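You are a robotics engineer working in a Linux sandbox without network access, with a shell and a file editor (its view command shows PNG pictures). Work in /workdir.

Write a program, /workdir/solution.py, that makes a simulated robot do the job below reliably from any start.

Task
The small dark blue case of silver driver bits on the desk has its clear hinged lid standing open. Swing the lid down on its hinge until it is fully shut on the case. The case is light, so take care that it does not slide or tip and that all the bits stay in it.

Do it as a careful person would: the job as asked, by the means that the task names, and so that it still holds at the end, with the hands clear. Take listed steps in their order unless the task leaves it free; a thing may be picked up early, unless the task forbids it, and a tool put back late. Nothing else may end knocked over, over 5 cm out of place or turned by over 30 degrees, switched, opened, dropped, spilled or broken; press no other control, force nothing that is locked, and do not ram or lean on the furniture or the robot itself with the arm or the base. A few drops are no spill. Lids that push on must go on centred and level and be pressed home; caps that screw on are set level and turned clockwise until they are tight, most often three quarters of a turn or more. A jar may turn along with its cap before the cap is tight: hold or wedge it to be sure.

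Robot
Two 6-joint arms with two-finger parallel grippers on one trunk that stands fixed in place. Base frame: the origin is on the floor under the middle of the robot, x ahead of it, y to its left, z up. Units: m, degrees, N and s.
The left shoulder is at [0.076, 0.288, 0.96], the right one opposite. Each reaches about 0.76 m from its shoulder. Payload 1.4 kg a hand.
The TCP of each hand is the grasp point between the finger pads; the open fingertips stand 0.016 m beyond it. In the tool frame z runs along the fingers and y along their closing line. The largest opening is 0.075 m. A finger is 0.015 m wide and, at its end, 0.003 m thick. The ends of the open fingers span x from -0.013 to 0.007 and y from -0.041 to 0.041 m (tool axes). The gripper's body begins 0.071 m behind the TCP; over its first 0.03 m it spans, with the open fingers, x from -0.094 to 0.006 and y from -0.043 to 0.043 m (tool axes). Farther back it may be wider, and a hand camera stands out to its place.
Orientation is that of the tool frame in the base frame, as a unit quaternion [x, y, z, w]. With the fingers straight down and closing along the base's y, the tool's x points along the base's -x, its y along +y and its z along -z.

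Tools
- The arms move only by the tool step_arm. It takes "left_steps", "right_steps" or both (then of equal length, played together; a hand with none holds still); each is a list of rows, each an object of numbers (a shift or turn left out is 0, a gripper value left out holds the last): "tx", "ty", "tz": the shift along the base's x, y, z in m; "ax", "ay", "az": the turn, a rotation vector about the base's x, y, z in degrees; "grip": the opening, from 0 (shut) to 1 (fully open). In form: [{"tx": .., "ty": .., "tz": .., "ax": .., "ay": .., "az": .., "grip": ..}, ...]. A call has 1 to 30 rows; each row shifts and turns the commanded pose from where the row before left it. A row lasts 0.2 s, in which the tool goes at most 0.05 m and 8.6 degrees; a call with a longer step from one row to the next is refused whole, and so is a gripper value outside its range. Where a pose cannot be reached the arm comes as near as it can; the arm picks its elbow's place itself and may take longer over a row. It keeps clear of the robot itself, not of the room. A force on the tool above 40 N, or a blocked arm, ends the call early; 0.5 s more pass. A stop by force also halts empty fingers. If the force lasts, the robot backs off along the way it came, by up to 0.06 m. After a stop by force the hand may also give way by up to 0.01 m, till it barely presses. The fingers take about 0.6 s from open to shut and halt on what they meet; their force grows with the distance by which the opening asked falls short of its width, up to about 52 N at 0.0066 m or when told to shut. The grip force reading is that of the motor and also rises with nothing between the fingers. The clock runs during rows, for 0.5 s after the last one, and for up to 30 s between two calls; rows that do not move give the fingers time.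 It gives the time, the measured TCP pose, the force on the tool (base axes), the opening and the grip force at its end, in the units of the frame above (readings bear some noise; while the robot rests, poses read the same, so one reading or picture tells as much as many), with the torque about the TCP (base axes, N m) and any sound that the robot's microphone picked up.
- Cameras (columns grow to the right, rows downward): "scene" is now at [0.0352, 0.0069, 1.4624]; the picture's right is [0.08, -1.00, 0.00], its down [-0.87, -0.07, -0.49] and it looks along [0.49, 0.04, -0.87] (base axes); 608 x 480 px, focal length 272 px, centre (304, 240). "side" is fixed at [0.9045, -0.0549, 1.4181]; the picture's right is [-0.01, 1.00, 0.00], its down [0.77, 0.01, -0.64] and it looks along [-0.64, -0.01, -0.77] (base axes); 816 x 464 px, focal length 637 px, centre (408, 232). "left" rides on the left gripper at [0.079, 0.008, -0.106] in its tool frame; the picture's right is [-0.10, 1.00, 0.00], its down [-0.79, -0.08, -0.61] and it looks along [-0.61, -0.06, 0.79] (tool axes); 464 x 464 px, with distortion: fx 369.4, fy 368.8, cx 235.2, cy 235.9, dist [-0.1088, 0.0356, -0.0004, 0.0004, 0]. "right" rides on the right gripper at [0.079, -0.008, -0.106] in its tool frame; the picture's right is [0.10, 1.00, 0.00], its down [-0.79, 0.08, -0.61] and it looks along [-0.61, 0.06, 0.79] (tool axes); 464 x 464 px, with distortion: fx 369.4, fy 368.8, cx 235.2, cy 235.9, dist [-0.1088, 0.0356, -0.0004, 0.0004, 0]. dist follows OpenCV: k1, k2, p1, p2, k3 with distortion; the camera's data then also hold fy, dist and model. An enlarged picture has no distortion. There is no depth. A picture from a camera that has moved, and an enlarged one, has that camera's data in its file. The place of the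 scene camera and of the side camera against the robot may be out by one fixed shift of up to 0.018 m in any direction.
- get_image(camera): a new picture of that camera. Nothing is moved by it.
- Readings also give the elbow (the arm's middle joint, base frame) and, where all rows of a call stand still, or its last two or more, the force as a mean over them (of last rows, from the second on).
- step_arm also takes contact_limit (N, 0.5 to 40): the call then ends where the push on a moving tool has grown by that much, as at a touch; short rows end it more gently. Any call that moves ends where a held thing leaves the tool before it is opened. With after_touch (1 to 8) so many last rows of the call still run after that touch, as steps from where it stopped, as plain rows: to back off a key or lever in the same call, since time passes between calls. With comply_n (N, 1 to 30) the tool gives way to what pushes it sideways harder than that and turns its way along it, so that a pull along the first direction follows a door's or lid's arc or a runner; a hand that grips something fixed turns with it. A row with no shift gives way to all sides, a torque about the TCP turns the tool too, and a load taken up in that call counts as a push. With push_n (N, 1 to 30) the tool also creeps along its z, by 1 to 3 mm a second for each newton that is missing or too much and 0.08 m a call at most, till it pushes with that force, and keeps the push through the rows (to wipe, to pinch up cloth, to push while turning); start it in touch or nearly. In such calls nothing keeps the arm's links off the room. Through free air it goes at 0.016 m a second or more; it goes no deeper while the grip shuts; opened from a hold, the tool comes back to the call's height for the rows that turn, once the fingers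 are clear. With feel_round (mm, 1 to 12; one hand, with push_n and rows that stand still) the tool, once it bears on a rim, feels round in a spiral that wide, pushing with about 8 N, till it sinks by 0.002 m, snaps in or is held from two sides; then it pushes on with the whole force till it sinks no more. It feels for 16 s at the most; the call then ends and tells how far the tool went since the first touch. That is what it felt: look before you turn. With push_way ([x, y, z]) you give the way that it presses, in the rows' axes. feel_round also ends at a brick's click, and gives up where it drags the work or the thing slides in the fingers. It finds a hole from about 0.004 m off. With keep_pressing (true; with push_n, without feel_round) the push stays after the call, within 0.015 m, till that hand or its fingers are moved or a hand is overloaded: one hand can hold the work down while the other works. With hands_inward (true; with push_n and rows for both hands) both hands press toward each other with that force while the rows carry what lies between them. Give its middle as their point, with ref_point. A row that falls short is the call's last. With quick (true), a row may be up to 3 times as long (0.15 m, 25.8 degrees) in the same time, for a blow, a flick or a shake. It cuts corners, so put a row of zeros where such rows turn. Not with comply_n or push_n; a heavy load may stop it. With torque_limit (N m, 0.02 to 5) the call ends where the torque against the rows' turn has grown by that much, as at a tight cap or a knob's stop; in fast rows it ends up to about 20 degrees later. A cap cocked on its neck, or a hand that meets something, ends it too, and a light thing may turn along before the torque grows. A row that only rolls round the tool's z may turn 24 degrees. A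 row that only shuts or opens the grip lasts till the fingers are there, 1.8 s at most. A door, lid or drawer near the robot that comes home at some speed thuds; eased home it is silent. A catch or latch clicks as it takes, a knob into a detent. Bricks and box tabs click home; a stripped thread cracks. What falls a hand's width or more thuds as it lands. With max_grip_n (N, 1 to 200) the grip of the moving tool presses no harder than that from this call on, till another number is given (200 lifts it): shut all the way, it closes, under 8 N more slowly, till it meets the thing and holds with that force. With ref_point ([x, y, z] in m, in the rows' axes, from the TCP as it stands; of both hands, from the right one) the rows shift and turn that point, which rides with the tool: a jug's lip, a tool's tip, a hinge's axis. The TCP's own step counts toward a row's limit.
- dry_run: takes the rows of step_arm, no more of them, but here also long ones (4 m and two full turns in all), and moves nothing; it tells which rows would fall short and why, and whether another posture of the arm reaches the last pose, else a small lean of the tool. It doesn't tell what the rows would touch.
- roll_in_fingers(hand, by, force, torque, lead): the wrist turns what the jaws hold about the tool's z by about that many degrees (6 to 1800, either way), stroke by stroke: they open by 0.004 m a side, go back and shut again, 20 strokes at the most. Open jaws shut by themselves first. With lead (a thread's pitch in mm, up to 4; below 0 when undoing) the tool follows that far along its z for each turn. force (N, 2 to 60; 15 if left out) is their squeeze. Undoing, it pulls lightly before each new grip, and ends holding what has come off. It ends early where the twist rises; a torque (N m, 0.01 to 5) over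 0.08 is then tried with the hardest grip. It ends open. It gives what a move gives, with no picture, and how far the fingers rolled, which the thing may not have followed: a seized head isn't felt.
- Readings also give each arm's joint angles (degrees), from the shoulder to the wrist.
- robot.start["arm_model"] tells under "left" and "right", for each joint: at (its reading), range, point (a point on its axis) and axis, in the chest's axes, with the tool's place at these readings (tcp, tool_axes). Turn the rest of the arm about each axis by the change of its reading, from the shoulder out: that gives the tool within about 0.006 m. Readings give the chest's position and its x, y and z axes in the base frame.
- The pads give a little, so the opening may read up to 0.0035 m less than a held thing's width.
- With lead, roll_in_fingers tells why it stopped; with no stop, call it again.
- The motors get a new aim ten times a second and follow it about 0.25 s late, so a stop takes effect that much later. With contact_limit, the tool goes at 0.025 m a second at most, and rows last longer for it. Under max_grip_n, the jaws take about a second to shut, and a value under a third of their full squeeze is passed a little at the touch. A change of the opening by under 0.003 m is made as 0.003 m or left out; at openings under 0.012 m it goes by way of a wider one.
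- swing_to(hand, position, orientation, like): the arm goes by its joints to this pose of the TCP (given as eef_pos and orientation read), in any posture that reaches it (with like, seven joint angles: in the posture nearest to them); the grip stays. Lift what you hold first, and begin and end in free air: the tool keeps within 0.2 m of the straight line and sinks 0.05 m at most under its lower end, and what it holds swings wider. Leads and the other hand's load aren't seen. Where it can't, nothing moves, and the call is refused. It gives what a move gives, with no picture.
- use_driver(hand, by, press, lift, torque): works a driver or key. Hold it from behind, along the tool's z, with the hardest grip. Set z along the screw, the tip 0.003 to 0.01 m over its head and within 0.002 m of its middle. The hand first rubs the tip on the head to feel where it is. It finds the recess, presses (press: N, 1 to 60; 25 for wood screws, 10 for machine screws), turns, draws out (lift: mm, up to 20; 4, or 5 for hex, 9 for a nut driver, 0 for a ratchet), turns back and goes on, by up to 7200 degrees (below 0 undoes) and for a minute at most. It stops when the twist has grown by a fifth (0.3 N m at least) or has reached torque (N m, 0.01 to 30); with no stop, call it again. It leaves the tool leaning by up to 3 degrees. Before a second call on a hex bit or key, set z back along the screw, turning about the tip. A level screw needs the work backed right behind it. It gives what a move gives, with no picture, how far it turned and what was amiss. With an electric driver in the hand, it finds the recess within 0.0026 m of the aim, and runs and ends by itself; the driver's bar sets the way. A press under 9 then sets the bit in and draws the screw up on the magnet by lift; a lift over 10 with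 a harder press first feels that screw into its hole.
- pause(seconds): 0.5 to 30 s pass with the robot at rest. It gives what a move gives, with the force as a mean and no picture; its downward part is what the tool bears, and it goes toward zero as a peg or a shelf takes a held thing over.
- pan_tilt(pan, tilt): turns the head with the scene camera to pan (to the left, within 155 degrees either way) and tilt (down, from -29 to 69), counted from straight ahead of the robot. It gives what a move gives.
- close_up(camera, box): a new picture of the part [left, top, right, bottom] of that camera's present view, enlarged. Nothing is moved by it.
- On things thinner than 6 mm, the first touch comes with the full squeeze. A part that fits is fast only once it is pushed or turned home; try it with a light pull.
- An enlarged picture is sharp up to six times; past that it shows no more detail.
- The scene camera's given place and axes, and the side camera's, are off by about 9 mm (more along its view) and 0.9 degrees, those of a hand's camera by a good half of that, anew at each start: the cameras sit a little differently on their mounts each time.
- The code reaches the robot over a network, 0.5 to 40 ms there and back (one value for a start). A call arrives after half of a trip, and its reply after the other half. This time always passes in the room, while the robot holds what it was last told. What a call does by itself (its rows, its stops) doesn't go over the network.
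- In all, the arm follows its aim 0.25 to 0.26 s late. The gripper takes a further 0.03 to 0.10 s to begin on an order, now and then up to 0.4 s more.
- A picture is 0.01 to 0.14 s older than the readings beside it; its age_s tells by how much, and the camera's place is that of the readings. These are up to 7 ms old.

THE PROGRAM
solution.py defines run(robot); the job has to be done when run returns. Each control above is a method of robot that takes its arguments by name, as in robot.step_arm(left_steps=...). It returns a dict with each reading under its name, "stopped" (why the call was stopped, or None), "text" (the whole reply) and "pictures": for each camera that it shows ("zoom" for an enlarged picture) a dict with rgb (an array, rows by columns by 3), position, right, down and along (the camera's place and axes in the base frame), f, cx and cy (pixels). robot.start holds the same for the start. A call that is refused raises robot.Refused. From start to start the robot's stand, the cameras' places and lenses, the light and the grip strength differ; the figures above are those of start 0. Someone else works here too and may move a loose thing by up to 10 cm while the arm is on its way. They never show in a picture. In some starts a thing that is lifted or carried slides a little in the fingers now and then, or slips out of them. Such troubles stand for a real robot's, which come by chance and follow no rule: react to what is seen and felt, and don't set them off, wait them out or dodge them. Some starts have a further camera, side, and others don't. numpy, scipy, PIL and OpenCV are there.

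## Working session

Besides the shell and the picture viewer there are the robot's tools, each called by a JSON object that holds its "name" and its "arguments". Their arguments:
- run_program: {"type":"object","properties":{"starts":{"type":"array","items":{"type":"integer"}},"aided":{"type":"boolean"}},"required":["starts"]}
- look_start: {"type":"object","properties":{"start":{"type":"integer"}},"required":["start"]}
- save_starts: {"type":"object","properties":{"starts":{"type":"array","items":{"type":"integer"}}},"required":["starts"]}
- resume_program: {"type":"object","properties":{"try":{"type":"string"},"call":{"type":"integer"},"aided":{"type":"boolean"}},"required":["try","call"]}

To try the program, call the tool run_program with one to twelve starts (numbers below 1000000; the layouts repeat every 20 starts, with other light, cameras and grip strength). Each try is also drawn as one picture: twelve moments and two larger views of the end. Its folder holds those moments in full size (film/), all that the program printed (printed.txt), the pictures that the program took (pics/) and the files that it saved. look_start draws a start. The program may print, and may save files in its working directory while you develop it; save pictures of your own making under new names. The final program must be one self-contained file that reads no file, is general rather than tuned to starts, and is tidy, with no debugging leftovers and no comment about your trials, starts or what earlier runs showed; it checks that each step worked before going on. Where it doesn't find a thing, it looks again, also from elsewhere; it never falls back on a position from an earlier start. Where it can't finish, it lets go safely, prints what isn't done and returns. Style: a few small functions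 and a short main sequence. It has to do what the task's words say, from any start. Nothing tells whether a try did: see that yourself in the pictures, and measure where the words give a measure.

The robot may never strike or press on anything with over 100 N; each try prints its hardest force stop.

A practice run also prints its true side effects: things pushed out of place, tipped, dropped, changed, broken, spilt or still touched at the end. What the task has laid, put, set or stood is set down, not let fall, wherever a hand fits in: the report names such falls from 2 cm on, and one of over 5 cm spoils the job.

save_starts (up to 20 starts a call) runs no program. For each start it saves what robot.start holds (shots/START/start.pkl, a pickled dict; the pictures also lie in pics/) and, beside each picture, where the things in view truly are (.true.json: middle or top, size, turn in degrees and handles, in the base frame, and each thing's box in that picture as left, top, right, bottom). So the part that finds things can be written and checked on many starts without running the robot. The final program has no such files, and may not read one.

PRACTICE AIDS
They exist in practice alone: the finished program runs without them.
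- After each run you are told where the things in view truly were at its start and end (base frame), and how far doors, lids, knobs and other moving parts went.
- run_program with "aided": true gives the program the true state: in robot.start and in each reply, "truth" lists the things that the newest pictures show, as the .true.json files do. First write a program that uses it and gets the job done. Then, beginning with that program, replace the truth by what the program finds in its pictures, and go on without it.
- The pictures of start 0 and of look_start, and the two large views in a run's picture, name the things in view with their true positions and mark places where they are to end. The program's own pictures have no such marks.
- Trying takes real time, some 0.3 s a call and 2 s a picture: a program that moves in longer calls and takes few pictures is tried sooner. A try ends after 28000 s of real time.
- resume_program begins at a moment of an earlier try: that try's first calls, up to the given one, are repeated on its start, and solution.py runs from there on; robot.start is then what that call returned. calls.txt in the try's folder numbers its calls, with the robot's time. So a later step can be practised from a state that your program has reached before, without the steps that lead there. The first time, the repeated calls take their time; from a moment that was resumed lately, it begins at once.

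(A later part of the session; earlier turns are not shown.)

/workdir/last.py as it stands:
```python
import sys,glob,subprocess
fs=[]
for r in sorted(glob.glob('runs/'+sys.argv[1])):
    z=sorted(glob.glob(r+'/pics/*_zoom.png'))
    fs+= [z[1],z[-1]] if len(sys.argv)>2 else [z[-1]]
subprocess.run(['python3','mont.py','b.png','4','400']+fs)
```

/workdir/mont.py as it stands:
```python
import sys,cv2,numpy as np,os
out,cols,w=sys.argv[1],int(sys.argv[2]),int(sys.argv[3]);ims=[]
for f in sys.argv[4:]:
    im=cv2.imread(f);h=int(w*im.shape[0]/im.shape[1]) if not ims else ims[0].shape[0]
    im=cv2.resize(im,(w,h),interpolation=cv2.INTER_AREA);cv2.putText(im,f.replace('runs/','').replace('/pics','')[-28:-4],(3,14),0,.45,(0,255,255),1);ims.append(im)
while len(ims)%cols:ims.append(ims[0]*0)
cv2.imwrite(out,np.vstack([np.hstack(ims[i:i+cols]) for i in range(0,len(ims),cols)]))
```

{"name": "run_program", "arguments": {"starts": [2001,2002,2003,2004,2005,2006,2007,2008,2009,2010,2011,2012]}}

```text
start 2001: the program ran to its end; ended at 44 s after 32 calls; force stops 0; side effects: none; picture: runs/015_start2001/film.png
truly, at the start (base frame, m): driver bit case lid middle [0.581, 0.038, 0.808], turned to 75.0 degrees (shut 0.0, open 100.0); purple cordless drill chuck middle [0.498, -0.287, 0.943], turned to -0.0 degrees (shut 0.0, open 360.0); purple cordless drill trigger middle [0.504, -0.354, 0.901], slid to -0.0 (shut 0.0, open 0.008); purple cordless drill direction switch middle [0.507, -0.394, 0.975], turned to 20.0 degrees (shut -20.0, open 20.0); purple cordless drill middle [0.505, -0.372, 0.883], turned -175.0 degrees; heat shrink sleeve middle [0.503, 0.163, 0.752], turned -114.0 degrees; heat shrink sleeve middle [0.495, 0.233, 0.752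], turned -88.0 degrees; heat shrink sleeve middle [0.523, 0.166, 0.752], turned -118.0 degrees; heat shrink sleeve middle [0.515, 0.236, 0.752], turned -92.0 degrees; black tape roll middle [0.564, -0.186, 0.765], turned 180.0 degrees; size one driver bit middle [0.541, 0.079, 0.756], turned 13.0 degrees; heat shrink sleeve middle [0.543, 0.169, 0.752], turned -122.0 degrees; size two driver bit middle [0.546, 0.069, 0.756], turned 14.0 degrees; heat shrink sleeve middle [0.535, 0.239, 0.752], turned -96.0 degrees; size three driver bit middle [0.55, 0.059, 0.756], turned 15.0 degrees; size four driver bit middle [0.549, 0.047, 0.756], turned 13.0 degrees
truly, at the end (base frame, m): driver bit case lid middle [0.555, 0.032, 0.772], turned to -0.0 degrees (shut 0.0, open 100.0); purple cordless drill chuck middle [0.498, -0.287, 0.943], turned to -0.0 degrees (shut 0.0, open 360.0); purple cordless drill trigger middle [0.504, -0.354, 0.901], slid to -0.0 (shut 0.0, open 0.008); purple cordless drill direction switch middle [0.507, -0.394, 0.975], turned to 20.0 degrees (shut -20.0, open 20.0); purple cordless drill middle [0.505, -0.372, 0.883], turned -175.0 degrees; heat shrink sleeve middle [0.495, 0.233, 0.752], turned -88.0 degrees; drill battery pack middle [0.505, -0.369, 0.772], turned -175.0 degrees; heat shrink sleeve middle [0.515, 0.236, 0.752], turned -92.0 degrees; heat shrink sleeve middle [0.503, 0.163, 0.752], turned -114.0 degrees; heat shrink sleeve middle [0.535, 0.239, 0.752], turned -96.0 degrees; heat shrink sleeve middle [0.523, 0.166, 0.752], turned -118.0 degrees; heat shrink sleeve middle [0.555, 0.242, 0.752], turned -100.0 degrees; black storage tote middle [0.55, 0.445, 0.835], turned -177.0 degrees; heat shrink sleeve middle [0.543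, 0.169, 0.752], turned -122.0 degrees; black tape roll middle [0.564, -0.186, 0.765], turned 180.0 degrees; heat shrink sleeve middle [0.575, 0.245, 0.752], turned -104.0 degrees
truly, parts that move: driver bit case lid turns from 0 (shut) to 100 (open) degrees: 75 at the start, -0 to 75 on the way, -0 at the end; purple cordless drill chuck turns from 0 (shut) to 360 (open) degrees: -0 at the start, -0 to -0 on the way, -0 at the end; purple cordless drill trigger slides from 0 (shut) to 8 (open) mm: -0 at the start, -0 to -0 on the way, -0 at the end; purple cordless drill direction switch turns from -20 (shut) to 20 (open) degrees: 20 at the start, 20 to 20 on the way, 20 at the end
The lid is shut.

start 2002: the program ran to its end; ended at 46 s after 37 calls; force stops 0; side effects: none; picture: runs/015_start2002/film.png
truly, at the start (base frame, m): driver bit case lid middle [0.581, -0.012, 0.808], turned to 75.0 degrees (shut 0.0, open 100.0); purple cordless drill chuck middle [0.498, -0.337, 0.943], turned to -0.0 degrees (shut 0.0, open 360.0); heat shrink sleeve middle [0.503, 0.113, 0.752], turned -114.0 degrees; heat shrink sleeve middle [0.495, 0.183, 0.752], turned -88.0 degrees; heat shrink sleeve middle [0.523, 0.116, 0.752], turned -118.0 degrees; heat shrink sleeve middle [0.515, 0.186, 0.752], turned -92.0 degrees; heat shrink sleeve middle [0.543, 0.119, 0.752], turned -122.0 degrees; size one driver bit middle [0.541, 0.029, 0.756], turned 13.0 degrees; heat shrink sleeve middle [0.535, 0.189, 0.752], turned -96.0 degrees; size two driver bit middle [0.546, 0.019, 0.756], turned 14.0 degrees; heat shrink sleeve middle [0.563, 0.122, 0.752], turned -126.0 degrees; size three driver bit middle [0.55, 0.009, 0.756], turned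 15.0 degrees; size four driver bit middle [0.549, -0.003, 0.756], turned 13.0 degrees; heat shrink sleeve middle [0.555, 0.192, 0.752], turned -100.0 degrees; purple cordless drill trigger middle [0.504, -0.404, 0.901], slid to -0.0 (shut 0.0, open 0.008); black test lead middle [0.572, 0.147, 0.752]
truly, at the end (base frame, m): driver bit case lid middle [0.554, -0.018, 0.772], turned to -0.0 degrees (shut 0.0, open 100.0); purple cordless drill chuck middle [0.498, -0.337, 0.943], turned to -0.0 degrees (shut 0.0, open 360.0); purple cordless drill trigger middle [0.504, -0.404, 0.901], slid to -0.0 (shut 0.0, open 0.008); purple cordless drill direction switch middle [0.507, -0.444, 0.975], turned to 20.0 degrees (shut -20.0, open 20.0); purple cordless drill middle [0.505, -0.422, 0.883], turned -175.0 degrees; heat shrink sleeve middle [0.495, 0.183, 0.752], turned -88.0 degrees; heat shrink sleeve middle [0.515, 0.186, 0.752], turned -92.0 degrees; drill battery pack middle [0.505, -0.419, 0.772], turned -175.0 degrees; black storage tote middle [0.55, 0.395, 0.835], turned -177.0 degrees; heat shrink sleeve middle [0.535, 0.189, 0.752], turned -96.0 degrees; heat shrink sleeve middle [0.503, 0.113, 0.752], turned -114.0 degrees; black tape roll middle [0.564, -0.236, 0.765], turned 180.0 degrees; heat shrink sleeve middle [0.555, 0.192, 0.752], turned -100.0 degrees; heat shrink sleeve middle [0.523, 0.116, 0.752], turned -118.0 degrees; steel drive cage middle [0.55, 0.395, 0.774], turned -175.0 degrees; heat shrink sleeve middle [0.543, 0.119, 0.752], turned -122.0 degrees
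truly, parts that move: driver bit case lid turns from 0 (shut) to 100 (open) degrees: 75 at the start, -0 to 75 on the way, -0 at the end; purple cordless drill chuck turns from 0 (shut) to 360 (open) degrees: -0 at the start, -0 to -0 on the way, -0 at the end; purple cordless drill trigger slides from 0 (shut) to 8 (open) mm: -0 at the start, -0 to -0 on the way, -0 at the end; purple cordless drill direction switch turns from -20 (shut) to 20 (open) degrees: 20 at the start, 20 to 20 on the way, 20 at the end
The lid is shut.

start 2003: the program ran to its end; ended at 41 s after 32 calls; force stops 0; side effects: none; picture: runs/015_start2003/film.png
truly, at the start (base frame, m): driver bit case lid middle [0.631, -0.012, 0.808], turned to 75.0 degrees (shut 0.0, open 100.0); heat shrink sleeve middle [0.553, 0.113, 0.752], turned -114.0 degrees; purple cordless drill chuck middle [0.548, -0.337, 0.943], turned to -0.0 degrees (shut 0.0, open 360.0); heat shrink sleeve middle [0.545, 0.183, 0.752], turned -88.0 degrees; heat shrink sleeve middle [0.573, 0.116, 0.752], turned -118.0 degrees; heat shrink sleeve middle [0.565, 0.186, 0.752], turned -92.0 degrees; heat shrink sleeve middle [0.593, 0.119, 0.752], turned -122.0 degrees; size one driver bit middle [0.591, 0.029, 0.756], turned 13.0 degrees; heat shrink sleeve middle [0.585, 0.189, 0.752], turned -96.0 degrees; size two driver bit middle [0.596, 0.019, 0.756], turned 14.0 degrees; size three driver bit middle [0.6, 0.009, 0.756], turned 15.0 degrees; size four driver bit middle [0.599, -0.003, 0.756], turned 13.0 degrees; heat shrink sleeve middle [0.613, 0.122, 0.752], turned -126.0 degrees; size five driver bit middle [0.604, -0.013, 0.756], turned 14.0 degrees; heat shrink sleeve middle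 [0.605, 0.192, 0.752], turned -100.0 degrees; size seven driver bit middle [0.607, -0.035, 0.756], turned 13.0 degrees
truly, at the end (base frame, m): driver bit case lid middle [0.604, -0.018, 0.772], turned to -0.0 degrees (shut 0.0, open 100.0); purple cordless drill chuck middle [0.548, -0.337, 0.943], turned to -0.0 degrees (shut 0.0, open 360.0); purple cordless drill trigger middle [0.554, -0.404, 0.901], slid to -0.0 (shut 0.0, open 0.008); purple cordless drill direction switch middle [0.557, -0.444, 0.975], turned to 20.0 degrees (shut -20.0, open 20.0); purple cordless drill middle [0.555, -0.422, 0.883], turned -175.0 degrees; heat shrink sleeve middle [0.545, 0.183, 0.752], turned -88.0 degrees; heat shrink sleeve middle [0.565, 0.186, 0.752], turned -92.0 degrees; drill battery pack middle [0.555, -0.419, 0.772], turned -175.0 degrees; black storage tote middle [0.6, 0.395, 0.835], turned -177.0 degrees; heat shrink sleeve middle [0.553, 0.113, 0.752], turned -114.0 degrees; heat shrink sleeve middle [0.585, 0.189, 0.752], turned -96.0 degrees; black tape roll middle [0.614, -0.236, 0.765], turned 180.0 degrees; heat shrink sleeve middle [0.573, 0.116, 0.752], turned -118.0 degrees; heat shrink sleeve middle [0.605, 0.192, 0.752], turned -100.0 degrees; steel drive cage middle [0.6, 0.395, 0.774], turned -175.0 degrees; heat shrink sleeve middle [0.593, 0.119, 0.752], turned -122.0 degrees
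truly, parts that move: driver bit case lid turns from 0 (shut) to 100 (open) degrees: 75 at the start, -0 to 75 on the way, -0 at the end; purple cordless drill chuck turns from 0 (shut) to 360 (open) degrees: -0 at the start, -0 to -0 on the way, -0 at the end; purple cordless drill trigger slides from 0 (shut) to 8 (open) mm: -0 at the start, -0 to -0 on the way, -0 at the end; purple cordless drill direction switch turns from -20 (shut) to 20 (open) degrees: 20 at the start, 20 to 20 on the way, 20 at the end
The lid is shut.

start 2004: the program ran to its end; ended at 44 s after 34 calls; force stops 0; side effects: none; picture: runs/015_start2004/film.png
truly, at the start (base frame, m): driver bit case lid middle [0.631, -0.062, 0.808], turned to 75.0 degrees (shut 0.0, open 100.0); purple cordless drill chuck middle [0.548, -0.387, 0.943], turned to -0.0 degrees (shut 0.0, open 360.0); size ten driver bit middle [0.615, -0.116, 0.756], turned 13.0 degrees; size seven driver bit middle [0.607, -0.085, 0.756], turned 13.0 degrees; size eight driver bit middle [0.612, -0.095, 0.756], turned 14.0 degrees; size nine driver bit middle [0.616, -0.105, 0.756], turned 15.0 degrees; size five driver bit middle [0.604, -0.063, 0.756], turned 14.0 degrees; size four driver bit middle [0.599, -0.053, 0.756], turned 13.0 degrees; size six driver bit middle [0.608, -0.073, 0.756], turned 15.0 degrees; driver bit case middle [0.605, -0.068, 0.76], turned -76.0 degrees; black tape roll middle [0.614, -0.286, 0.765], turned 180.0 degrees; size three driver bit middle [0.6, -0.041, 0.756], turned 15.0 degrees; purple cordless drill trigger middle [0.554, -0.454, 0.901], slid to -0.0 (shut 0.0, open 0.008); size two driver bit middle [0.596, -0.031, 0.756], turned 14.0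 degrees; size one driver bit middle [0.591, -0.021, 0.756], turned 13.0 degrees; heat shrink sleeve middle [0.553, 0.063, 0.752], turned -114.0 degrees
truly, at the end (base frame, m): driver bit case lid middle [0.604, -0.069, 0.772], turned to -0.0 degrees (shut 0.0, open 100.0); purple cordless drill chuck middle [0.548, -0.387, 0.943], turned to -0.0 degrees (shut 0.0, open 360.0); purple cordless drill trigger middle [0.554, -0.454, 0.901], slid to -0.0 (shut 0.0, open 0.008); purple cordless drill middle [0.555, -0.472, 0.883], turned -175.0 degrees; black storage tote middle [0.6, 0.345, 0.835], turned -177.0 degrees; heat shrink sleeve middle [0.545, 0.133, 0.752], turned -88.0 degrees; handset cord middle [0.446, 0.619, 0.947]; telephone four key middle [0.552, 0.542, 1.059], slid to -0.0 (shut 0.0, open 0.003); heat shrink sleeve middle [0.565, 0.136, 0.752], turned -92.0 degrees; telephone one key middle [0.552, 0.542, 1.085], slid to -0.0 (shut 0.0, open 0.003); steel drive cage middle [0.6, 0.345, 0.774], turned -175.0 degrees; drill battery pack middle [0.555, -0.469, 0.772], turned -175.0 degrees; black tape roll middle [0.614, -0.286, 0.765], turned 180.0 degrees; heat shrink sleeve middle [0.585, 0.139, 0.752], turned -96.0 degrees; telephone eight key middle [0.58, 0.542, 1.033], slid to -0.0 (shut 0.0, open 0.003); telephone five key middle [0.58, 0.542, 1.059], slid to -0.0 (shut 0.0, open 0.003)
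truly, parts that move: driver bit case lid turns from 0 (shut) to 100 (open) degrees: 75 at the start, -0 to 75 on the way, -0 at the end; purple cordless drill chuck turns from 0 (shut) to 360 (open) degrees: -0 at the start, -0 to -0 on the way, -0 at the end; purple cordless drill trigger slides from 0 (shut) to 8 (open) mm: -0 at the start, -0 to -0 on the way, -0 at the end; telephone seven key slides from 0 (shut) to 3 (open) mm: -0 at the start, -0 to -0 on the way, -0 at the end; telephone four key slides from 0 (shut) to 3 (open) mm: -0 at the start, -0 to -0 on the way, -0 at the end; telephone one key slides from 0 (shut) to 3 (open) mm: -0 at the start, -0 to -0 on the way, -0 at the end; telephone eight key slides from 0 (shut) to 3 (open) mm: -0 at the start, -0 to -0 on the way, -0 at the end; telephone five key slides from 0 (shut) to 3 (open) mm: -0 at the start, -0 to -0 on the way, -0 at the end
The lid is shut.

start 2005: the program ran to its end; ended at 45 s after 37 calls; force stops 0; side effects: none; picture: runs/015_start2005/film.png
truly, at the start (base frame, m): driver bit case lid middle [0.581, 0.038, 0.808], turned to 75.0 degrees (shut 0.0, open 100.0); purple cordless drill chuck middle [0.498, -0.287, 0.943], turned to -0.0 degrees (shut 0.0, open 360.0); heat shrink sleeve middle [0.503, 0.163, 0.752], turned -114.0 degrees; purple cordless drill trigger middle [0.504, -0.354, 0.901], slid to -0.0 (shut 0.0, open 0.008); heat shrink sleeve middle [0.495, 0.233, 0.752], turned -88.0 degrees; heat shrink sleeve middle [0.523, 0.166, 0.752], turned -118.0 degrees; heat shrink sleeve middle [0.515, 0.236, 0.752], turned -92.0 degrees; purple cordless drill middle [0.505, -0.372, 0.883], turned -175.0 degrees; size one driver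 bit middle [0.541, 0.079, 0.756], turned 13.0 degrees; heat shrink sleeve middle [0.543, 0.169, 0.752], turned -122.0 degrees; size two driver bit middle [0.546, 0.069, 0.756], turned 14.0 degrees; heat shrink sleeve middle [0.535, 0.239, 0.752], turned -96.0 degrees; black tape roll middle [0.564, -0.186, 0.765], turned 180.0 degrees; size three driver bit middle [0.55, 0.059, 0.756], turned 15.0 degrees; size four driver bit middle [0.549, 0.047, 0.756], turned 13.0 degrees; heat shrink sleeve middle [0.563, 0.172, 0.752], turned -126.0 degrees
truly, at the end (base frame, m): driver bit case lid middle [0.555, 0.032, 0.772], turned to -0.0 degrees (shut 0.0, open 100.0); purple cordless drill chuck middle [0.498, -0.287, 0.943], turned to -0.0 degrees (shut 0.0, open 360.0); purple cordless drill trigger middle [0.504, -0.354, 0.901], slid to -0.0 (shut 0.0, open 0.008); purple cordless drill middle [0.505, -0.372, 0.883], turned -175.0 degrees; heat shrink sleeve middle [0.495, 0.233, 0.752], turned -88.0 degrees; drill battery pack middle [0.505, -0.369, 0.772], turned -175.0 degrees; heat shrink sleeve middle [0.515, 0.236, 0.752], turned -92.0 degrees; heat shrink sleeve middle [0.503, 0.163, 0.752], turned -114.0 degrees; heat shrink sleeve middle [0.535, 0.239, 0.752], turned -96.0 degrees; heat shrink sleeve middle [0.523, 0.166, 0.752], turned -118.0 degrees; black storage tote middle [0.55, 0.445, 0.835], turned -177.0 degrees; heat shrink sleeve middle [0.555, 0.242, 0.752], turned -100.0 degrees; heat shrink sleeve middle [0.543, 0.169, 0.752], turned -122.0 degrees; black tape roll middle [0.564, -0.186, 0.765], turned 180.0 degrees; heat shrink sleeve middle [0.575, 0.245, 0.752], turned -104.0 degrees; heat shrink sleeve middle [0.563, 0.172, 0.752],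 turned -126.0 degrees
truly, parts that move: driver bit case lid turns from 0 (shut) to 100 (open) degrees: 75 at the start, -0 to 75 on the way, -0 at the end; purple cordless drill chuck turns from 0 (shut) to 360 (open) degrees: -0 at the start, -0 to -0 on the way, -0 at the end; purple cordless drill trigger slides from 0 (shut) to 8 (open) mm: -0 at the start, -0 to -0 on the way, -0 at the end
The lid is shut.

start 2006: the program ran to its end; ended at 45 s after 36 calls; force stops 0; side effects: none; picture: runs/015_start2006/film.png
truly, at the start (base frame, m): driver bit case lid middle [0.581, -0.012, 0.808], turned to 75.0 degrees (shut 0.0, open 100.0); heat shrink sleeve middle [0.503, 0.113, 0.752], turned -114.0 degrees; heat shrink sleeve middle [0.495, 0.183, 0.752], turned -88.0 degrees; purple cordless drill chuck middle [0.498, -0.337, 0.943], turned to -0.0 degrees (shut 0.0, open 360.0); heat shrink sleeve middle [0.523, 0.116, 0.752], turned -118.0 degrees; heat shrink sleeve middle [0.515, 0.186, 0.752], turned -92.0 degrees; heat shrink sleeve middle [0.543, 0.119, 0.752], turned -122.0 degrees; heat shrink sleeve middle [0.535, 0.189, 0.752], turned -96.0 degrees; size one driver bit middle [0.541, 0.029, 0.756], turned 13.0 degrees; size two driver bit middle [0.546, 0.019, 0.756], turned 14.0 degrees; heat shrink sleeve middle [0.563, 0.122, 0.752], turned -126.0 degrees; heat shrink sleeve middle [0.555, 0.192, 0.752], turned -100.0 degrees; size three driver bit middle [0.55, 0.009, 0.756], turned 15.0 degrees; black test lead middle [0.572, 0.147, 0.752]; size four driver bit middle [0.549, -0.003, 0.756], turned 13.0 degrees; size ten driver bit middle [0.565, -0.066, 0.756], turned 13.0 degrees
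truly, at the end (base frame, m): driver bit case lid middle [0.554, -0.018, 0.772], turned to -0.0 degrees (shut 0.0, open 100.0); purple cordless drill chuck middle [0.498, -0.337, 0.943], turned to -0.0 degrees (shut 0.0, open 360.0); purple cordless drill trigger middle [0.504, -0.404, 0.901], slid to -0.0 (shut 0.0, open 0.008); purple cordless drill direction switch middle [0.507, -0.444, 0.975], turned to 20.0 degrees (shut -20.0, open 20.0); purple cordless drill middle [0.505, -0.422, 0.883], turned -175.0 degrees; heat shrink sleeve middle [0.495, 0.183, 0.752], turned -88.0 degrees; black storage tote middle [0.55, 0.395, 0.835], turned -177.0 degrees; heat shrink sleeve middle [0.515, 0.186, 0.752], turned -92.0 degrees; drill battery pack middle [0.505, -0.419, 0.772], turned -175.0 degrees; heat shrink sleeve middle [0.535, 0.189, 0.752], turned -96.0 degrees; heat shrink sleeve middle [0.503, 0.113, 0.752], turned -114.0 degrees; black tape roll middle [0.564, -0.236, 0.765], turned 180.0 degrees; heat shrink sleeve middle [0.555, 0.192, 0.752], turned -100.0 degrees; steel drive cage middle [0.55, 0.395, 0.774], turned -175.0 degrees; heat shrink sleeve middle [0.523, 0.116, 0.752], turned -118.0 degrees; heat shrink sleeve middle [0.543, 0.119, 0.752], turned -122.0 degrees
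truly, parts that move: driver bit case lid turns from 0 (shut) to 100 (open) degrees: 75 at the start, -0 to 75 on the way, -0 at the end; purple cordless drill chuck turns from 0 (shut) to 360 (open) degrees: -0 at the start, -0 to -0 on the way, -0 at the end; purple cordless drill trigger slides from 0 (shut) to 8 (open) mm: -0 at the start, -0 to -0 on the way, -0 at the end; purple cordless drill direction switch turns from -20 (shut) to 20 (open) degrees: 20 at the start, 20 to 20 on the way, 20 at the end
The lid is shut.

start 2007: the program ran to its end; ended at 46 s after 39 calls; force stops 0; side effects: none; picture: runs/015_start2007/film.png
truly, at the start (base frame, m): driver bit case lid middle [0.631, -0.012, 0.808], turned to 75.0 degrees (shut 0.0, open 100.0); purple cordless drill chuck middle [0.548, -0.337, 0.943], turned to -0.0 degrees (shut 0.0, open 360.0); purple cordless drill trigger middle [0.554, -0.404, 0.901], slid to -0.0 (shut 0.0, open 0.008); size ten driver bit middle [0.615, -0.066, 0.756], turned 13.0 degrees; size seven driver bit middle [0.607, -0.035, 0.756], turned 13.0 degrees; black tape roll middle [0.614, -0.236, 0.765], turned 180.0 degrees; size eight driver bit middle [0.612, -0.045, 0.756], turned 14.0 degrees; size nine driver bit middle [0.616, -0.055, 0.756], turned 15.0 degrees; size four driver bit middle [0.599, -0.003, 0.756], turned 13.0 degrees; size five driver bit middle [0.604, -0.013, 0.756], turned 14.0 degrees; size six driver bit middle [0.608, -0.023, 0.756], turned 15.0 degrees; driver bit case middle [0.605, -0.018, 0.76], turned -76.0 degrees; size three driver bit middle [0.6, 0.009, 0.756], turned 15.0 degrees; size two driver bit middle [0.596, 0.019, 0.756], turned 14.0 degrees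; size one driver bit middle [0.591, 0.029, 0.756], turned 13.0 degrees; purple cordless drill middle [0.555, -0.422, 0.883], turned -175.0 degrees
truly, at the end (base frame, m): driver bit case lid middle [0.604, -0.018, 0.772], turned to -0.0 degrees (shut 0.0, open 100.0); purple cordless drill chuck middle [0.548, -0.337, 0.943], turned to -0.0 degrees (shut 0.0, open 360.0); purple cordless drill trigger middle [0.554, -0.404, 0.901], slid to -0.0 (shut 0.0, open 0.008); purple cordless drill middle [0.555, -0.422, 0.883], turned -175.0 degrees; heat shrink sleeve middle [0.545, 0.183, 0.752], turned -88.0 degrees; drill battery pack middle [0.555, -0.419, 0.772], turned -175.0 degrees; heat shrink sleeve middle [0.565, 0.186, 0.752], turned -92.0 degrees; black storage tote middle [0.6, 0.395, 0.835], turned -177.0 degrees; heat shrink sleeve middle [0.553, 0.113, 0.752], turned -114.0 degrees; heat shrink sleeve middle [0.585, 0.189, 0.752], turned -96.0 degrees; black tape roll middle [0.614, -0.236, 0.765], turned 180.0 degrees; heat shrink sleeve middle [0.573, 0.116, 0.752], turned -118.0 degrees; heat shrink sleeve middle [0.605, 0.192, 0.752], turned -100.0 degrees; steel drive cage middle [0.6, 0.395, 0.774], turned -175.0 degrees; heat shrink sleeve middle [0.593, 0.119, 0.752], turned -122.0 degrees; heat shrink sleeve middle [0.625, 0.195, 0.752], turned -104.0 degrees
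truly, parts that move: driver bit case lid turns from 0 (shut) to 100 (open) degrees: 75 at the start, -0 to 75 on the way, -0 at the end; purple cordless drill chuck turns from 0 (shut) to 360 (open) degrees: -0 at the start, -0 to -0 on the way, -0 at the end; purple cordless drill trigger slides from 0 (shut) to 8 (open) mm: -0 at the start, -0 to -0 on the way, -0 at the end
The lid is shut.

start 2008: the program ran to its end; ended at 46 s after 36 calls; force stops 0; side effects: none; picture: runs/015_start2008/film.png
truly, at the start (base frame, m): driver bit case lid middle [0.631, -0.062, 0.808], turned to 75.0 degrees (shut 0.0, open 100.0); purple cordless drill chuck middle [0.548, -0.387, 0.943], turned to -0.0 degrees (shut 0.0, open 360.0); size ten driver bit middle [0.615, -0.116, 0.756], turned 13.0 degrees; size seven driver bit middle [0.607, -0.085, 0.756], turned 13.0 degrees; size eight driver bit middle [0.612, -0.095, 0.756], turned 14.0 degrees; size nine driver bit middle [0.616, -0.105, 0.756], turned 15.0 degrees; size four driver bit middle [0.599, -0.053, 0.756], turned 13.0 degrees; size five driver bit middle [0.604, -0.063, 0.756], turned 14.0 degrees; size six driver bit middle [0.608, -0.073, 0.756], turned 15.0 degrees; driver bit case middle [0.605, -0.068, 0.76], turned -76.0 degrees; size three driver bit middle [0.6, -0.041, 0.756], turned 15.0 degrees; black tape roll middle [0.614, -0.286, 0.765], turned 180.0 degrees; size two driver bit middle [0.596, -0.031, 0.756], turned 14.0 degrees; size one driver bit middle [0.591, -0.021, 0.756], turned 13.0 degrees; heat shrink sleeve middle [0.553, 0.063, 0.752], turned -114.0 degrees; heat shrink sleeve middle [0.545, 0.133, 0.752], turned -88.0 degrees
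truly, at the end (base frame, m): driver bit case lid middle [0.604, -0.068, 0.772], turned to -0.0 degrees (shut 0.0, open 100.0); purple cordless drill chuck middle [0.548, -0.387, 0.943], turned to -0.0 degrees (shut 0.0, open 360.0); purple cordless drill middle [0.555, -0.472, 0.883], turned -175.0 degrees; black storage tote middle [0.6, 0.345, 0.835], turned -177.0 degrees; heat shrink sleeve middle [0.545, 0.133, 0.752], turned -88.0 degrees; handset cord middle [0.446, 0.619, 0.947]; heat shrink sleeve middle [0.565, 0.136, 0.752], turned -92.0 degrees; telephone one key middle [0.552, 0.542, 1.085], slid to -0.0 (shut 0.0, open 0.003); steel drive cage middle [0.6, 0.345, 0.774], turned -175.0 degrees; black tape roll middle [0.614, -0.286, 0.765], turned 180.0 degrees; drill battery pack middle [0.555, -0.469, 0.772], turned -175.0 degrees; heat shrink sleeve middle [0.585, 0.139, 0.752], turned -96.0 degrees; telephone five key middle [0.58, 0.542, 1.059], slid to -0.0 (shut 0.0, open 0.003); telephone two key middle [0.58, 0.542, 1.085], slid to -0.0 (shut 0.0, open 0.003); heat shrink sleeve middle [0.553, 0.063, 0.752], turned -114.0 degrees; heat shrink sleeve middle [0.605, 0.142, 0.752], turned -100.0 degrees
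truly, parts that move: driver bit case lid turns from 0 (shut) to 100 (open) degrees: 75 at the start, -0 to 75 on the way, -0 at the end; purple cordless drill chuck turns from 0 (shut) to 360 (open) degrees: -0 at the start, -0 to -0 on the way, -0 at the end; telephone one key slides from 0 (shut) to 3 (open) mm: -0 at the start, -0 to -0 on the way, -0 at the end; telephone five key slides from 0 (shut) to 3 (open) mm: -0 at the start, -0 to -0 on the way, -0 at the end; telephone two key slides from 0 (shut) to 3 (open) mm: -0 at the start, -0 to -0 on the way, -0 at the end
The lid is shut.

start 2009: the program ran to its end; ended at 42 s after 32 calls; force stops 0; side effects: none; picture: runs/015_start2009/film.png
truly, at the start (base frame, m): driver bit case lid middle [0.581, 0.038, 0.808], turned to 75.0 degrees (shut 0.0, open 100.0); purple cordless drill chuck middle [0.498, -0.287, 0.943], turned to -0.0 degrees (shut 0.0, open 360.0); heat shrink sleeve middle [0.503, 0.163, 0.752], turned -114.0 degrees; heat shrink sleeve middle [0.495, 0.233, 0.752], turned -88.0 degrees; heat shrink sleeve middle [0.523, 0.166, 0.752], turned -118.0 degrees; heat shrink sleeve middle [0.515, 0.236, 0.752], turned -92.0 degrees; heat shrink sleeve middle [0.543, 0.169, 0.752], turned -122.0 degrees; heat shrink sleeve middle [0.535, 0.239, 0.752], turned -96.0 degrees; size one driver bit middle [0.541, 0.079, 0.756], turned 13.0 degrees; size two driver bit middle [0.546, 0.069, 0.756], turned 14.0 degrees; purple cordless drill trigger middle [0.504, -0.354, 0.901], slid to -0.0 (shut 0.0, open 0.008); heat shrink sleeve middle [0.563, 0.172, 0.752], turned -126.0 degrees; size three driver bit middle [0.55, 0.059, 0.756], turned 15.0 degrees;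 size four driver bit middle [0.549, 0.047, 0.756], turned 13.0 degrees; heat shrink sleeve middle [0.555, 0.242, 0.752], turned -100.0 degrees; black test lead middle [0.572, 0.197, 0.752]
truly, at the end (base frame, m): driver bit case lid middle [0.554, 0.032, 0.772], turned to -0.0 degrees (shut 0.0, open 100.0); purple cordless drill chuck middle [0.498, -0.287, 0.943], turned to -0.0 degrees (shut 0.0, open 360.0); purple cordless drill trigger middle [0.504, -0.354, 0.901], slid to -0.0 (shut 0.0, open 0.008); purple cordless drill middle [0.505, -0.372, 0.883], turned -175.0 degrees; heat shrink sleeve middle [0.495, 0.233, 0.752], turned -88.0 degrees; drill battery pack middle [0.505, -0.369, 0.772], turned -175.0 degrees; heat shrink sleeve middle [0.515, 0.236, 0.752], turned -92.0 degrees; heat shrink sleeve middle [0.503, 0.163, 0.752], turned -114.0 degrees; heat shrink sleeve middle [0.535, 0.239, 0.752], turned -96.0 degrees; heat shrink sleeve middle [0.523, 0.166, 0.752], turned -118.0 degrees; black storage tote middle [0.55, 0.445, 0.835], turned -177.0 degrees; heat shrink sleeve middle [0.555, 0.242, 0.752], turned -100.0 degrees; heat shrink sleeve middle [0.543, 0.169, 0.752], turned -122.0 degrees; black tape roll middle [0.564, -0.186, 0.765], turned 180.0 degrees; heat shrink sleeve middle [0.575, 0.245, 0.752], turned -104.0 degrees; heat shrink sleeve middle [0.563, 0.172, 0.752], turned -126.0 degrees
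truly, parts that move: driver bit case lid turns from 0 (shut) to 100 (open) degrees: 75 at the start, -0 to 75 on the way, -0 at the end; purple cordless drill chuck turns from 0 (shut) to 360 (open) degrees: -0 at the start, -0 to -0 on the way, -0 at the end; purple cordless drill trigger slides from 0 (shut) to 8 (open) mm: -0 at the start, -0 to -0 on the way, -0 at the end
The lid is shut.

start 2010: the program ran to its end; ended at 46 s after 37 calls; force stops 0; side effects: none; picture: runs/015_start2010/film.png
truly, at the start (base frame, m): driver bit case lid middle [0.581, -0.012, 0.808], turned to 75.0 degrees (shut 0.0, open 100.0); purple cordless drill chuck middle [0.498, -0.337, 0.943], turned to -0.0 degrees (shut 0.0, open 360.0); purple cordless drill trigger middle [0.504, -0.404, 0.901], slid to -0.0 (shut 0.0, open 0.008); heat shrink sleeve middle [0.503, 0.113, 0.752], turned -114.0 degrees; heat shrink sleeve middle [0.495, 0.183, 0.752], turned -88.0 degrees; heat shrink sleeve middle [0.523, 0.116, 0.752], turned -118.0 degrees; black tape roll middle [0.564, -0.236, 0.765], turned 180.0 degrees; purple cordless drill middle [0.505, -0.422, 0.883], turned -175.0 degrees; heat shrink sleeve middle [0.515, 0.186, 0.752], turned -92.0 degrees; purple cordless drill direction switch middle [0.507, -0.444, 0.975], turned to 20.0 degrees (shut -20.0, open 20.0); size one driver bit middle [0.541, 0.029, 0.756], turned 13.0 degrees; heat shrink sleeve middle [0.543, 0.119, 0.752], turned -122.0 degrees; size two driver bit middle [0.546, 0.019, 0.756], turned 14.0 degrees; heat shrink sleeve middle [0.535, 0.189, 0.752], turned -96.0 degrees; size ten driver bit middle [0.565, -0.066, 0.756], turned 13.0 degrees; size three driver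 bit middle [0.55, 0.009, 0.756], turned 15.0 degrees
truly, at the end (base frame, m): driver bit case lid middle [0.557, -0.017, 0.772], turned to -0.0 degrees (shut 0.0, open 100.0); purple cordless drill chuck middle [0.498, -0.337, 0.943], turned to -0.0 degrees (shut 0.0, open 360.0); purple cordless drill trigger middle [0.504, -0.404, 0.901], slid to -0.0 (shut 0.0, open 0.008); purple cordless drill direction switch middle [0.507, -0.444, 0.975], turned to 20.0 degrees (shut -20.0, open 20.0); purple cordless drill middle [0.505, -0.422, 0.883], turned -175.0 degrees; heat shrink sleeve middle [0.495, 0.183, 0.752], turned -88.0 degrees; black storage tote middle [0.55, 0.395, 0.835], turned -177.0 degrees; heat shrink sleeve middle [0.515, 0.186, 0.752], turned -92.0 degrees; drill battery pack middle [0.505, -0.419, 0.772], turned -175.0 degrees; heat shrink sleeve middle [0.535, 0.189, 0.752], turned -96.0 degrees; black tape roll middle [0.564, -0.236, 0.765], turned 180.0 degrees; heat shrink sleeve middle [0.503, 0.113, 0.752], turned -114.0 degrees; steel drive cage middle [0.55, 0.395, 0.774], turned -175.0 degrees; heat shrink sleeve middle [0.555, 0.192, 0.752], turned -100.0 degrees; heat shrink sleeve middle [0.523, 0.116, 0.752], turned -118.0 degrees; heat shrink sleeve middle [0.543, 0.119, 0.752], turned -122.0 degrees
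truly, parts that move: driver bit case lid turns from 0 (shut) to 100 (open) degrees: 75 at the start, -0 to 75 on the way, -0 at the end; purple cordless drill chuck turns from 0 (shut) to 360 (open) degrees: -0 at the start, -0 to -0 on the way, -0 at the end; purple cordless drill trigger slides from 0 (shut) to 8 (open) mm: -0 at the start, -0 to -0 on the way, -0 at the end; purple cordless drill direction switch turns from -20 (shut) to 20 (open) degrees: 20 at the start, 20 to 20 on the way, 20 at the end
The lid is shut.

start 2011: the program ran to its end; ended at 48 s after 41 calls; force stops 0; side effects: none; picture: runs/015_start2011/film.png
truly, at the start (base frame, m): driver bit case lid middle [0.631, -0.012, 0.808], turned to 75.0 degrees (shut 0.0, open 100.0); purple cordless drill chuck middle [0.548, -0.337, 0.943], turned to -0.0 degrees (shut 0.0, open 360.0); heat shrink sleeve middle [0.553, 0.113, 0.752], turned -114.0 degrees; heat shrink sleeve middle [0.545, 0.183, 0.752], turned -88.0 degrees; heat shrink sleeve middle [0.573, 0.116, 0.752], turned -118.0 degrees; heat shrink sleeve middle [0.565, 0.186, 0.752], turned -92.0 degrees; size one driver bit middle [0.591, 0.029, 0.756], turned 13.0 degrees; heat shrink sleeve middle [0.593, 0.119, 0.752], turned -122.0 degrees; heat shrink sleeve middle [0.585, 0.189, 0.752], turned -96.0 degrees; size two driver bit middle [0.596, 0.019, 0.756], turned 14.0 degrees; size three driver bit middle [0.6, 0.009, 0.756], turned 15.0 degrees; size four driver bit middle [0.599, -0.003, 0.756], turned 13.0 degrees; heat shrink sleeve middle [0.613, 0.122, 0.752], turned -126.0 degrees; size five driver bit middle [0.604, -0.013, 0.756], turned 14.0 degrees; heat shrink sleeve middle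 [0.605, 0.192, 0.752], turned -100.0 degrees; purple cordless drill trigger middle [0.554, -0.404, 0.901], slid to -0.0 (shut 0.0, open 0.008)
truly, at the end (base frame, m): driver bit case lid middle [0.604, -0.018, 0.772], turned to -0.0 degrees (shut 0.0, open 100.0); purple cordless drill chuck middle [0.548, -0.337, 0.943], turned to -0.0 degrees (shut 0.0, open 360.0); purple cordless drill trigger middle [0.554, -0.404, 0.901], slid to -0.0 (shut 0.0, open 0.008); purple cordless drill direction switch middle [0.557, -0.444, 0.975], turned to 20.0 degrees (shut -20.0, open 20.0); purple cordless drill middle [0.555, -0.422, 0.883], turned -175.0 degrees; heat shrink sleeve middle [0.545, 0.183, 0.752], turned -88.0 degrees; heat shrink sleeve middle [0.565, 0.186, 0.752], turned -92.0 degrees; black storage tote middle [0.6, 0.395, 0.835], turned -177.0 degrees; drill battery pack middle [0.555, -0.419, 0.772], turned -175.0 degrees; heat shrink sleeve middle [0.553, 0.113, 0.752], turned -114.0 degrees; heat shrink sleeve middle [0.585, 0.189, 0.752], turned -96.0 degrees; black tape roll middle [0.614, -0.236, 0.765], turned 180.0 degrees; heat shrink sleeve middle [0.573, 0.116, 0.752], turned -118.0 degrees; steel drive cage middle [0.6, 0.395, 0.774], turned -175.0 degrees; heat shrink sleeve middle [0.605, 0.192, 0.752], turned -100.0 degrees; heat shrink sleeve middle [0.593, 0.119, 0.752], turned -122.0 degrees
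truly, parts that move: driver bit case lid turns from 0 (shut) to 100 (open) degrees: 75 at the start, -0 to 75 on the way, -0 at the end; purple cordless drill chuck turns from 0 (shut) to 360 (open) degrees: -0 at the start, -0 to -0 on the way, -0 at the end; purple cordless drill trigger slides from 0 (shut) to 8 (open) mm: -0 at the start, -0 to -0 on the way, -0 at the end; purple cordless drill direction switch turns from -20 (shut) to 20 (open) degrees: 20 at the start, 20 to 20 on the way, 20 at the end
The lid is shut.

start 2012: the program ran to its end; ended at 43 s after 31 calls; force stops 0; side effects: none; picture: runs/015_start2012/film.png
truly, at the start (base frame, m): driver bit case lid middle [0.581, 0.038, 0.808], turned to 75.0 degrees (shut 0.0, open 100.0); purple cordless drill chuck middle [0.498, -0.287, 0.943], turned to -0.0 degrees (shut 0.0, open 360.0); purple cordless drill trigger middle [0.504, -0.354, 0.901], slid to -0.0 (shut 0.0, open 0.008); purple cordless drill middle [0.505, -0.372, 0.883], turned -175.0 degrees; heat shrink sleeve middle [0.503, 0.163, 0.752], turned -114.0 degrees; black tape roll middle [0.564, -0.186, 0.765], turned 180.0 degrees; heat shrink sleeve middle [0.495, 0.233, 0.752], turned -88.0 degrees; heat shrink sleeve middle [0.523, 0.166, 0.752], turned -118.0 degrees; size ten driver bit middle [0.565, -0.016, 0.756], turned 13.0 degrees; heat shrink sleeve middle [0.515, 0.236, 0.752], turned -92.0 degrees; size eight driver bit middle [0.562, 0.005, 0.756], turned 14.0 degrees; size nine driver bit middle [0.566, -0.005, 0.756], turned 15.0 degrees; size seven driver bit middle [0.557, 0.015, 0.756], turned 13.0 degrees; size six driver bit middle [0.558, 0.027, 0.756], turned 15.0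 degrees; heat shrink sleeve middle [0.543, 0.169, 0.752], turned -122.0 degrees; size five driver bit middle [0.554, 0.037, 0.756], turned 14.0 degrees
truly, at the end (base frame, m): driver bit case lid middle [0.555, 0.032, 0.772], turned to -0.0 degrees (shut 0.0, open 100.0); purple cordless drill chuck middle [0.498, -0.287, 0.943], turned to -0.0 degrees (shut 0.0, open 360.0); purple cordless drill trigger middle [0.504, -0.354, 0.901], slid to -0.0 (shut 0.0, open 0.008); purple cordless drill middle [0.505, -0.372, 0.883], turned -175.0 degrees; heat shrink sleeve middle [0.495, 0.233, 0.752], turned -88.0 degrees; drill battery pack middle [0.505, -0.369, 0.772], turned -175.0 degrees; heat shrink sleeve middle [0.515, 0.236, 0.752], turned -92.0 degrees; heat shrink sleeve middle [0.503, 0.163, 0.752], turned -114.0 degrees; heat shrink sleeve middle [0.535, 0.239, 0.752], turned -96.0 degrees; heat shrink sleeve middle [0.523, 0.166, 0.752], turned -118.0 degrees; black storage tote middle [0.55, 0.445, 0.835], turned -177.0 degrees; heat shrink sleeve middle [0.555, 0.242, 0.752], turned -100.0 degrees; heat shrink sleeve middle [0.543, 0.169, 0.752], turned -122.0 degrees; black tape roll middle [0.564, -0.186, 0.765], turned 180.0 degrees; heat shrink sleeve middle [0.575, 0.245, 0.752], turned -104.0 degrees; heat shrink sleeve middle [0.563, 0.172, 0.752], turned -126.0 degrees
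truly, parts that move: driver bit case lid turns from 0 (shut) to 100 (open) degrees: 75 at the start, -0 to 75 on the way, -0 at the end; purple cordless drill chuck turns from 0 (shut) to 360 (open) degrees: -0 at the start, -0 to -0 on the way, -0 at the end; purple cordless drill trigger slides from 0 (shut) to 8 (open) mm: -0 at the start, -0 to -0 on the way, -0 at the end
The lid is shut.
```

```bash
cd /workdir && python3 last.py '015_*' && md5sum solution.py runs/015_start2012/solution.py
```

```text
461a3a628745aa391089c86e7e15449d  solution.py
461a3a628745aa391089c86e7e15449d  runs/015_start2012/solution.py
```

View /workdir/b.png

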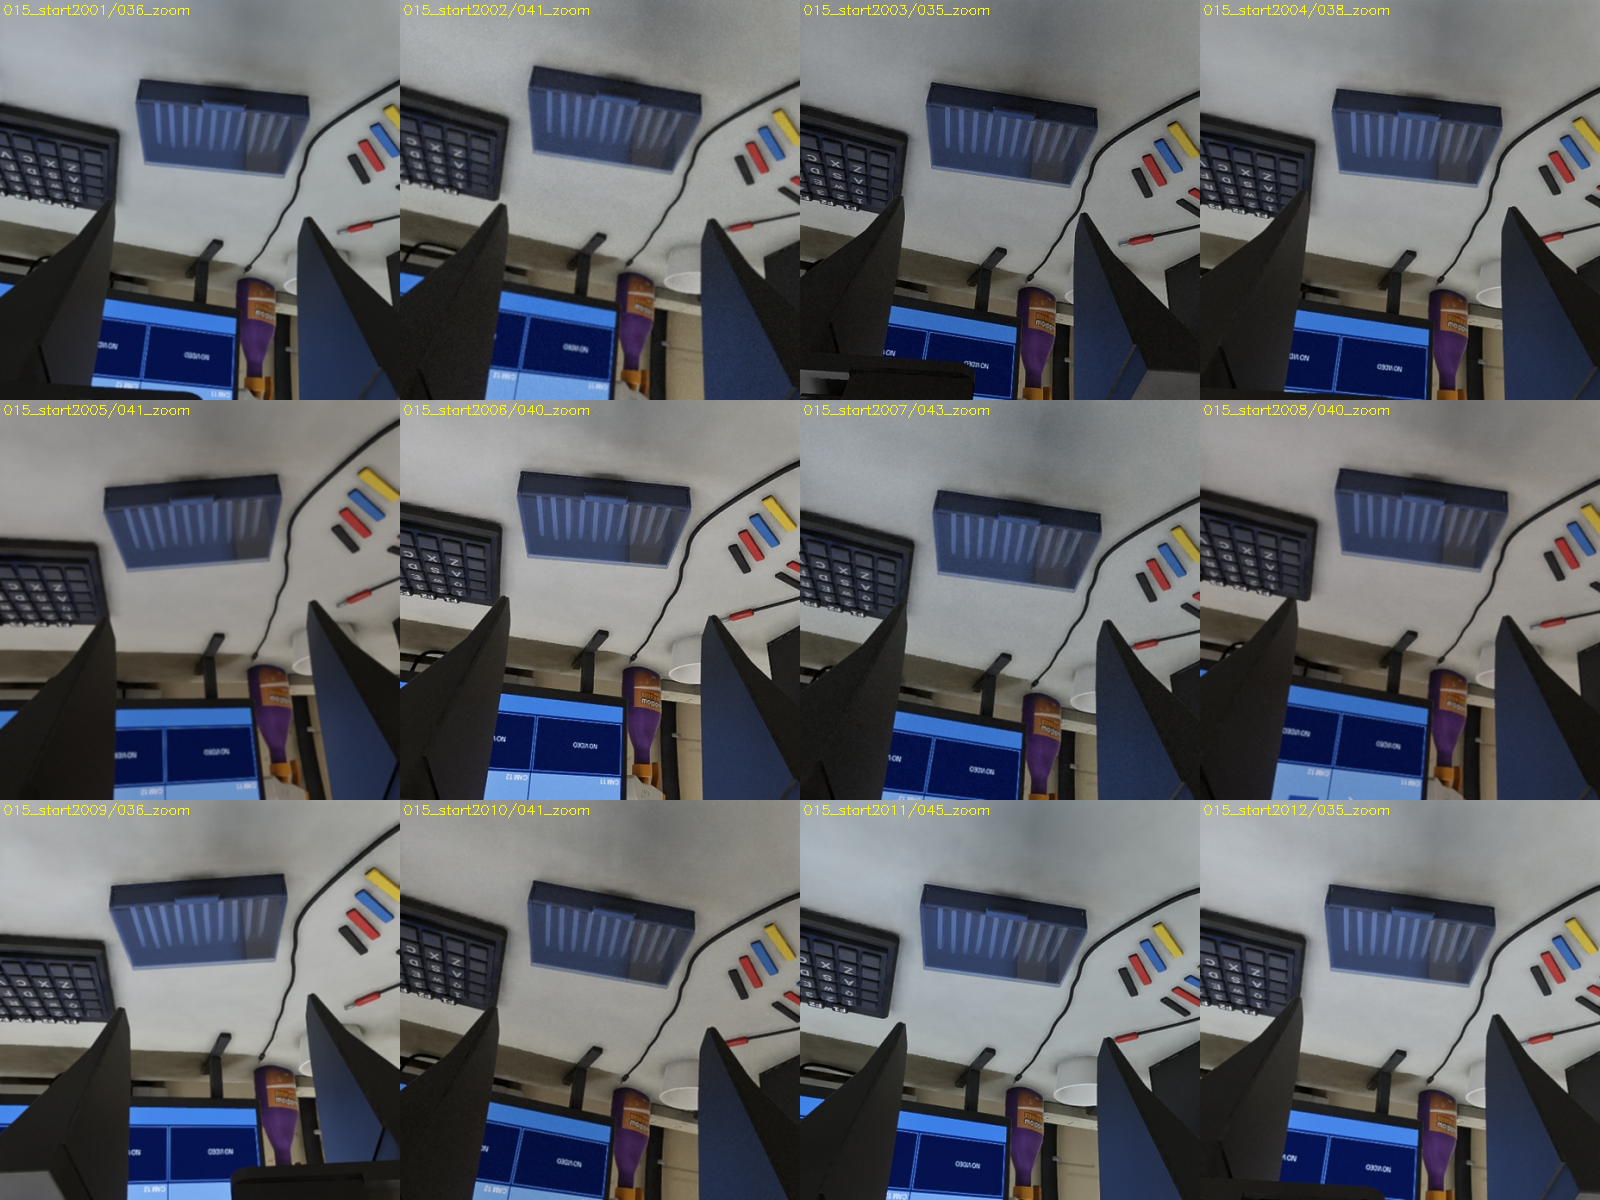

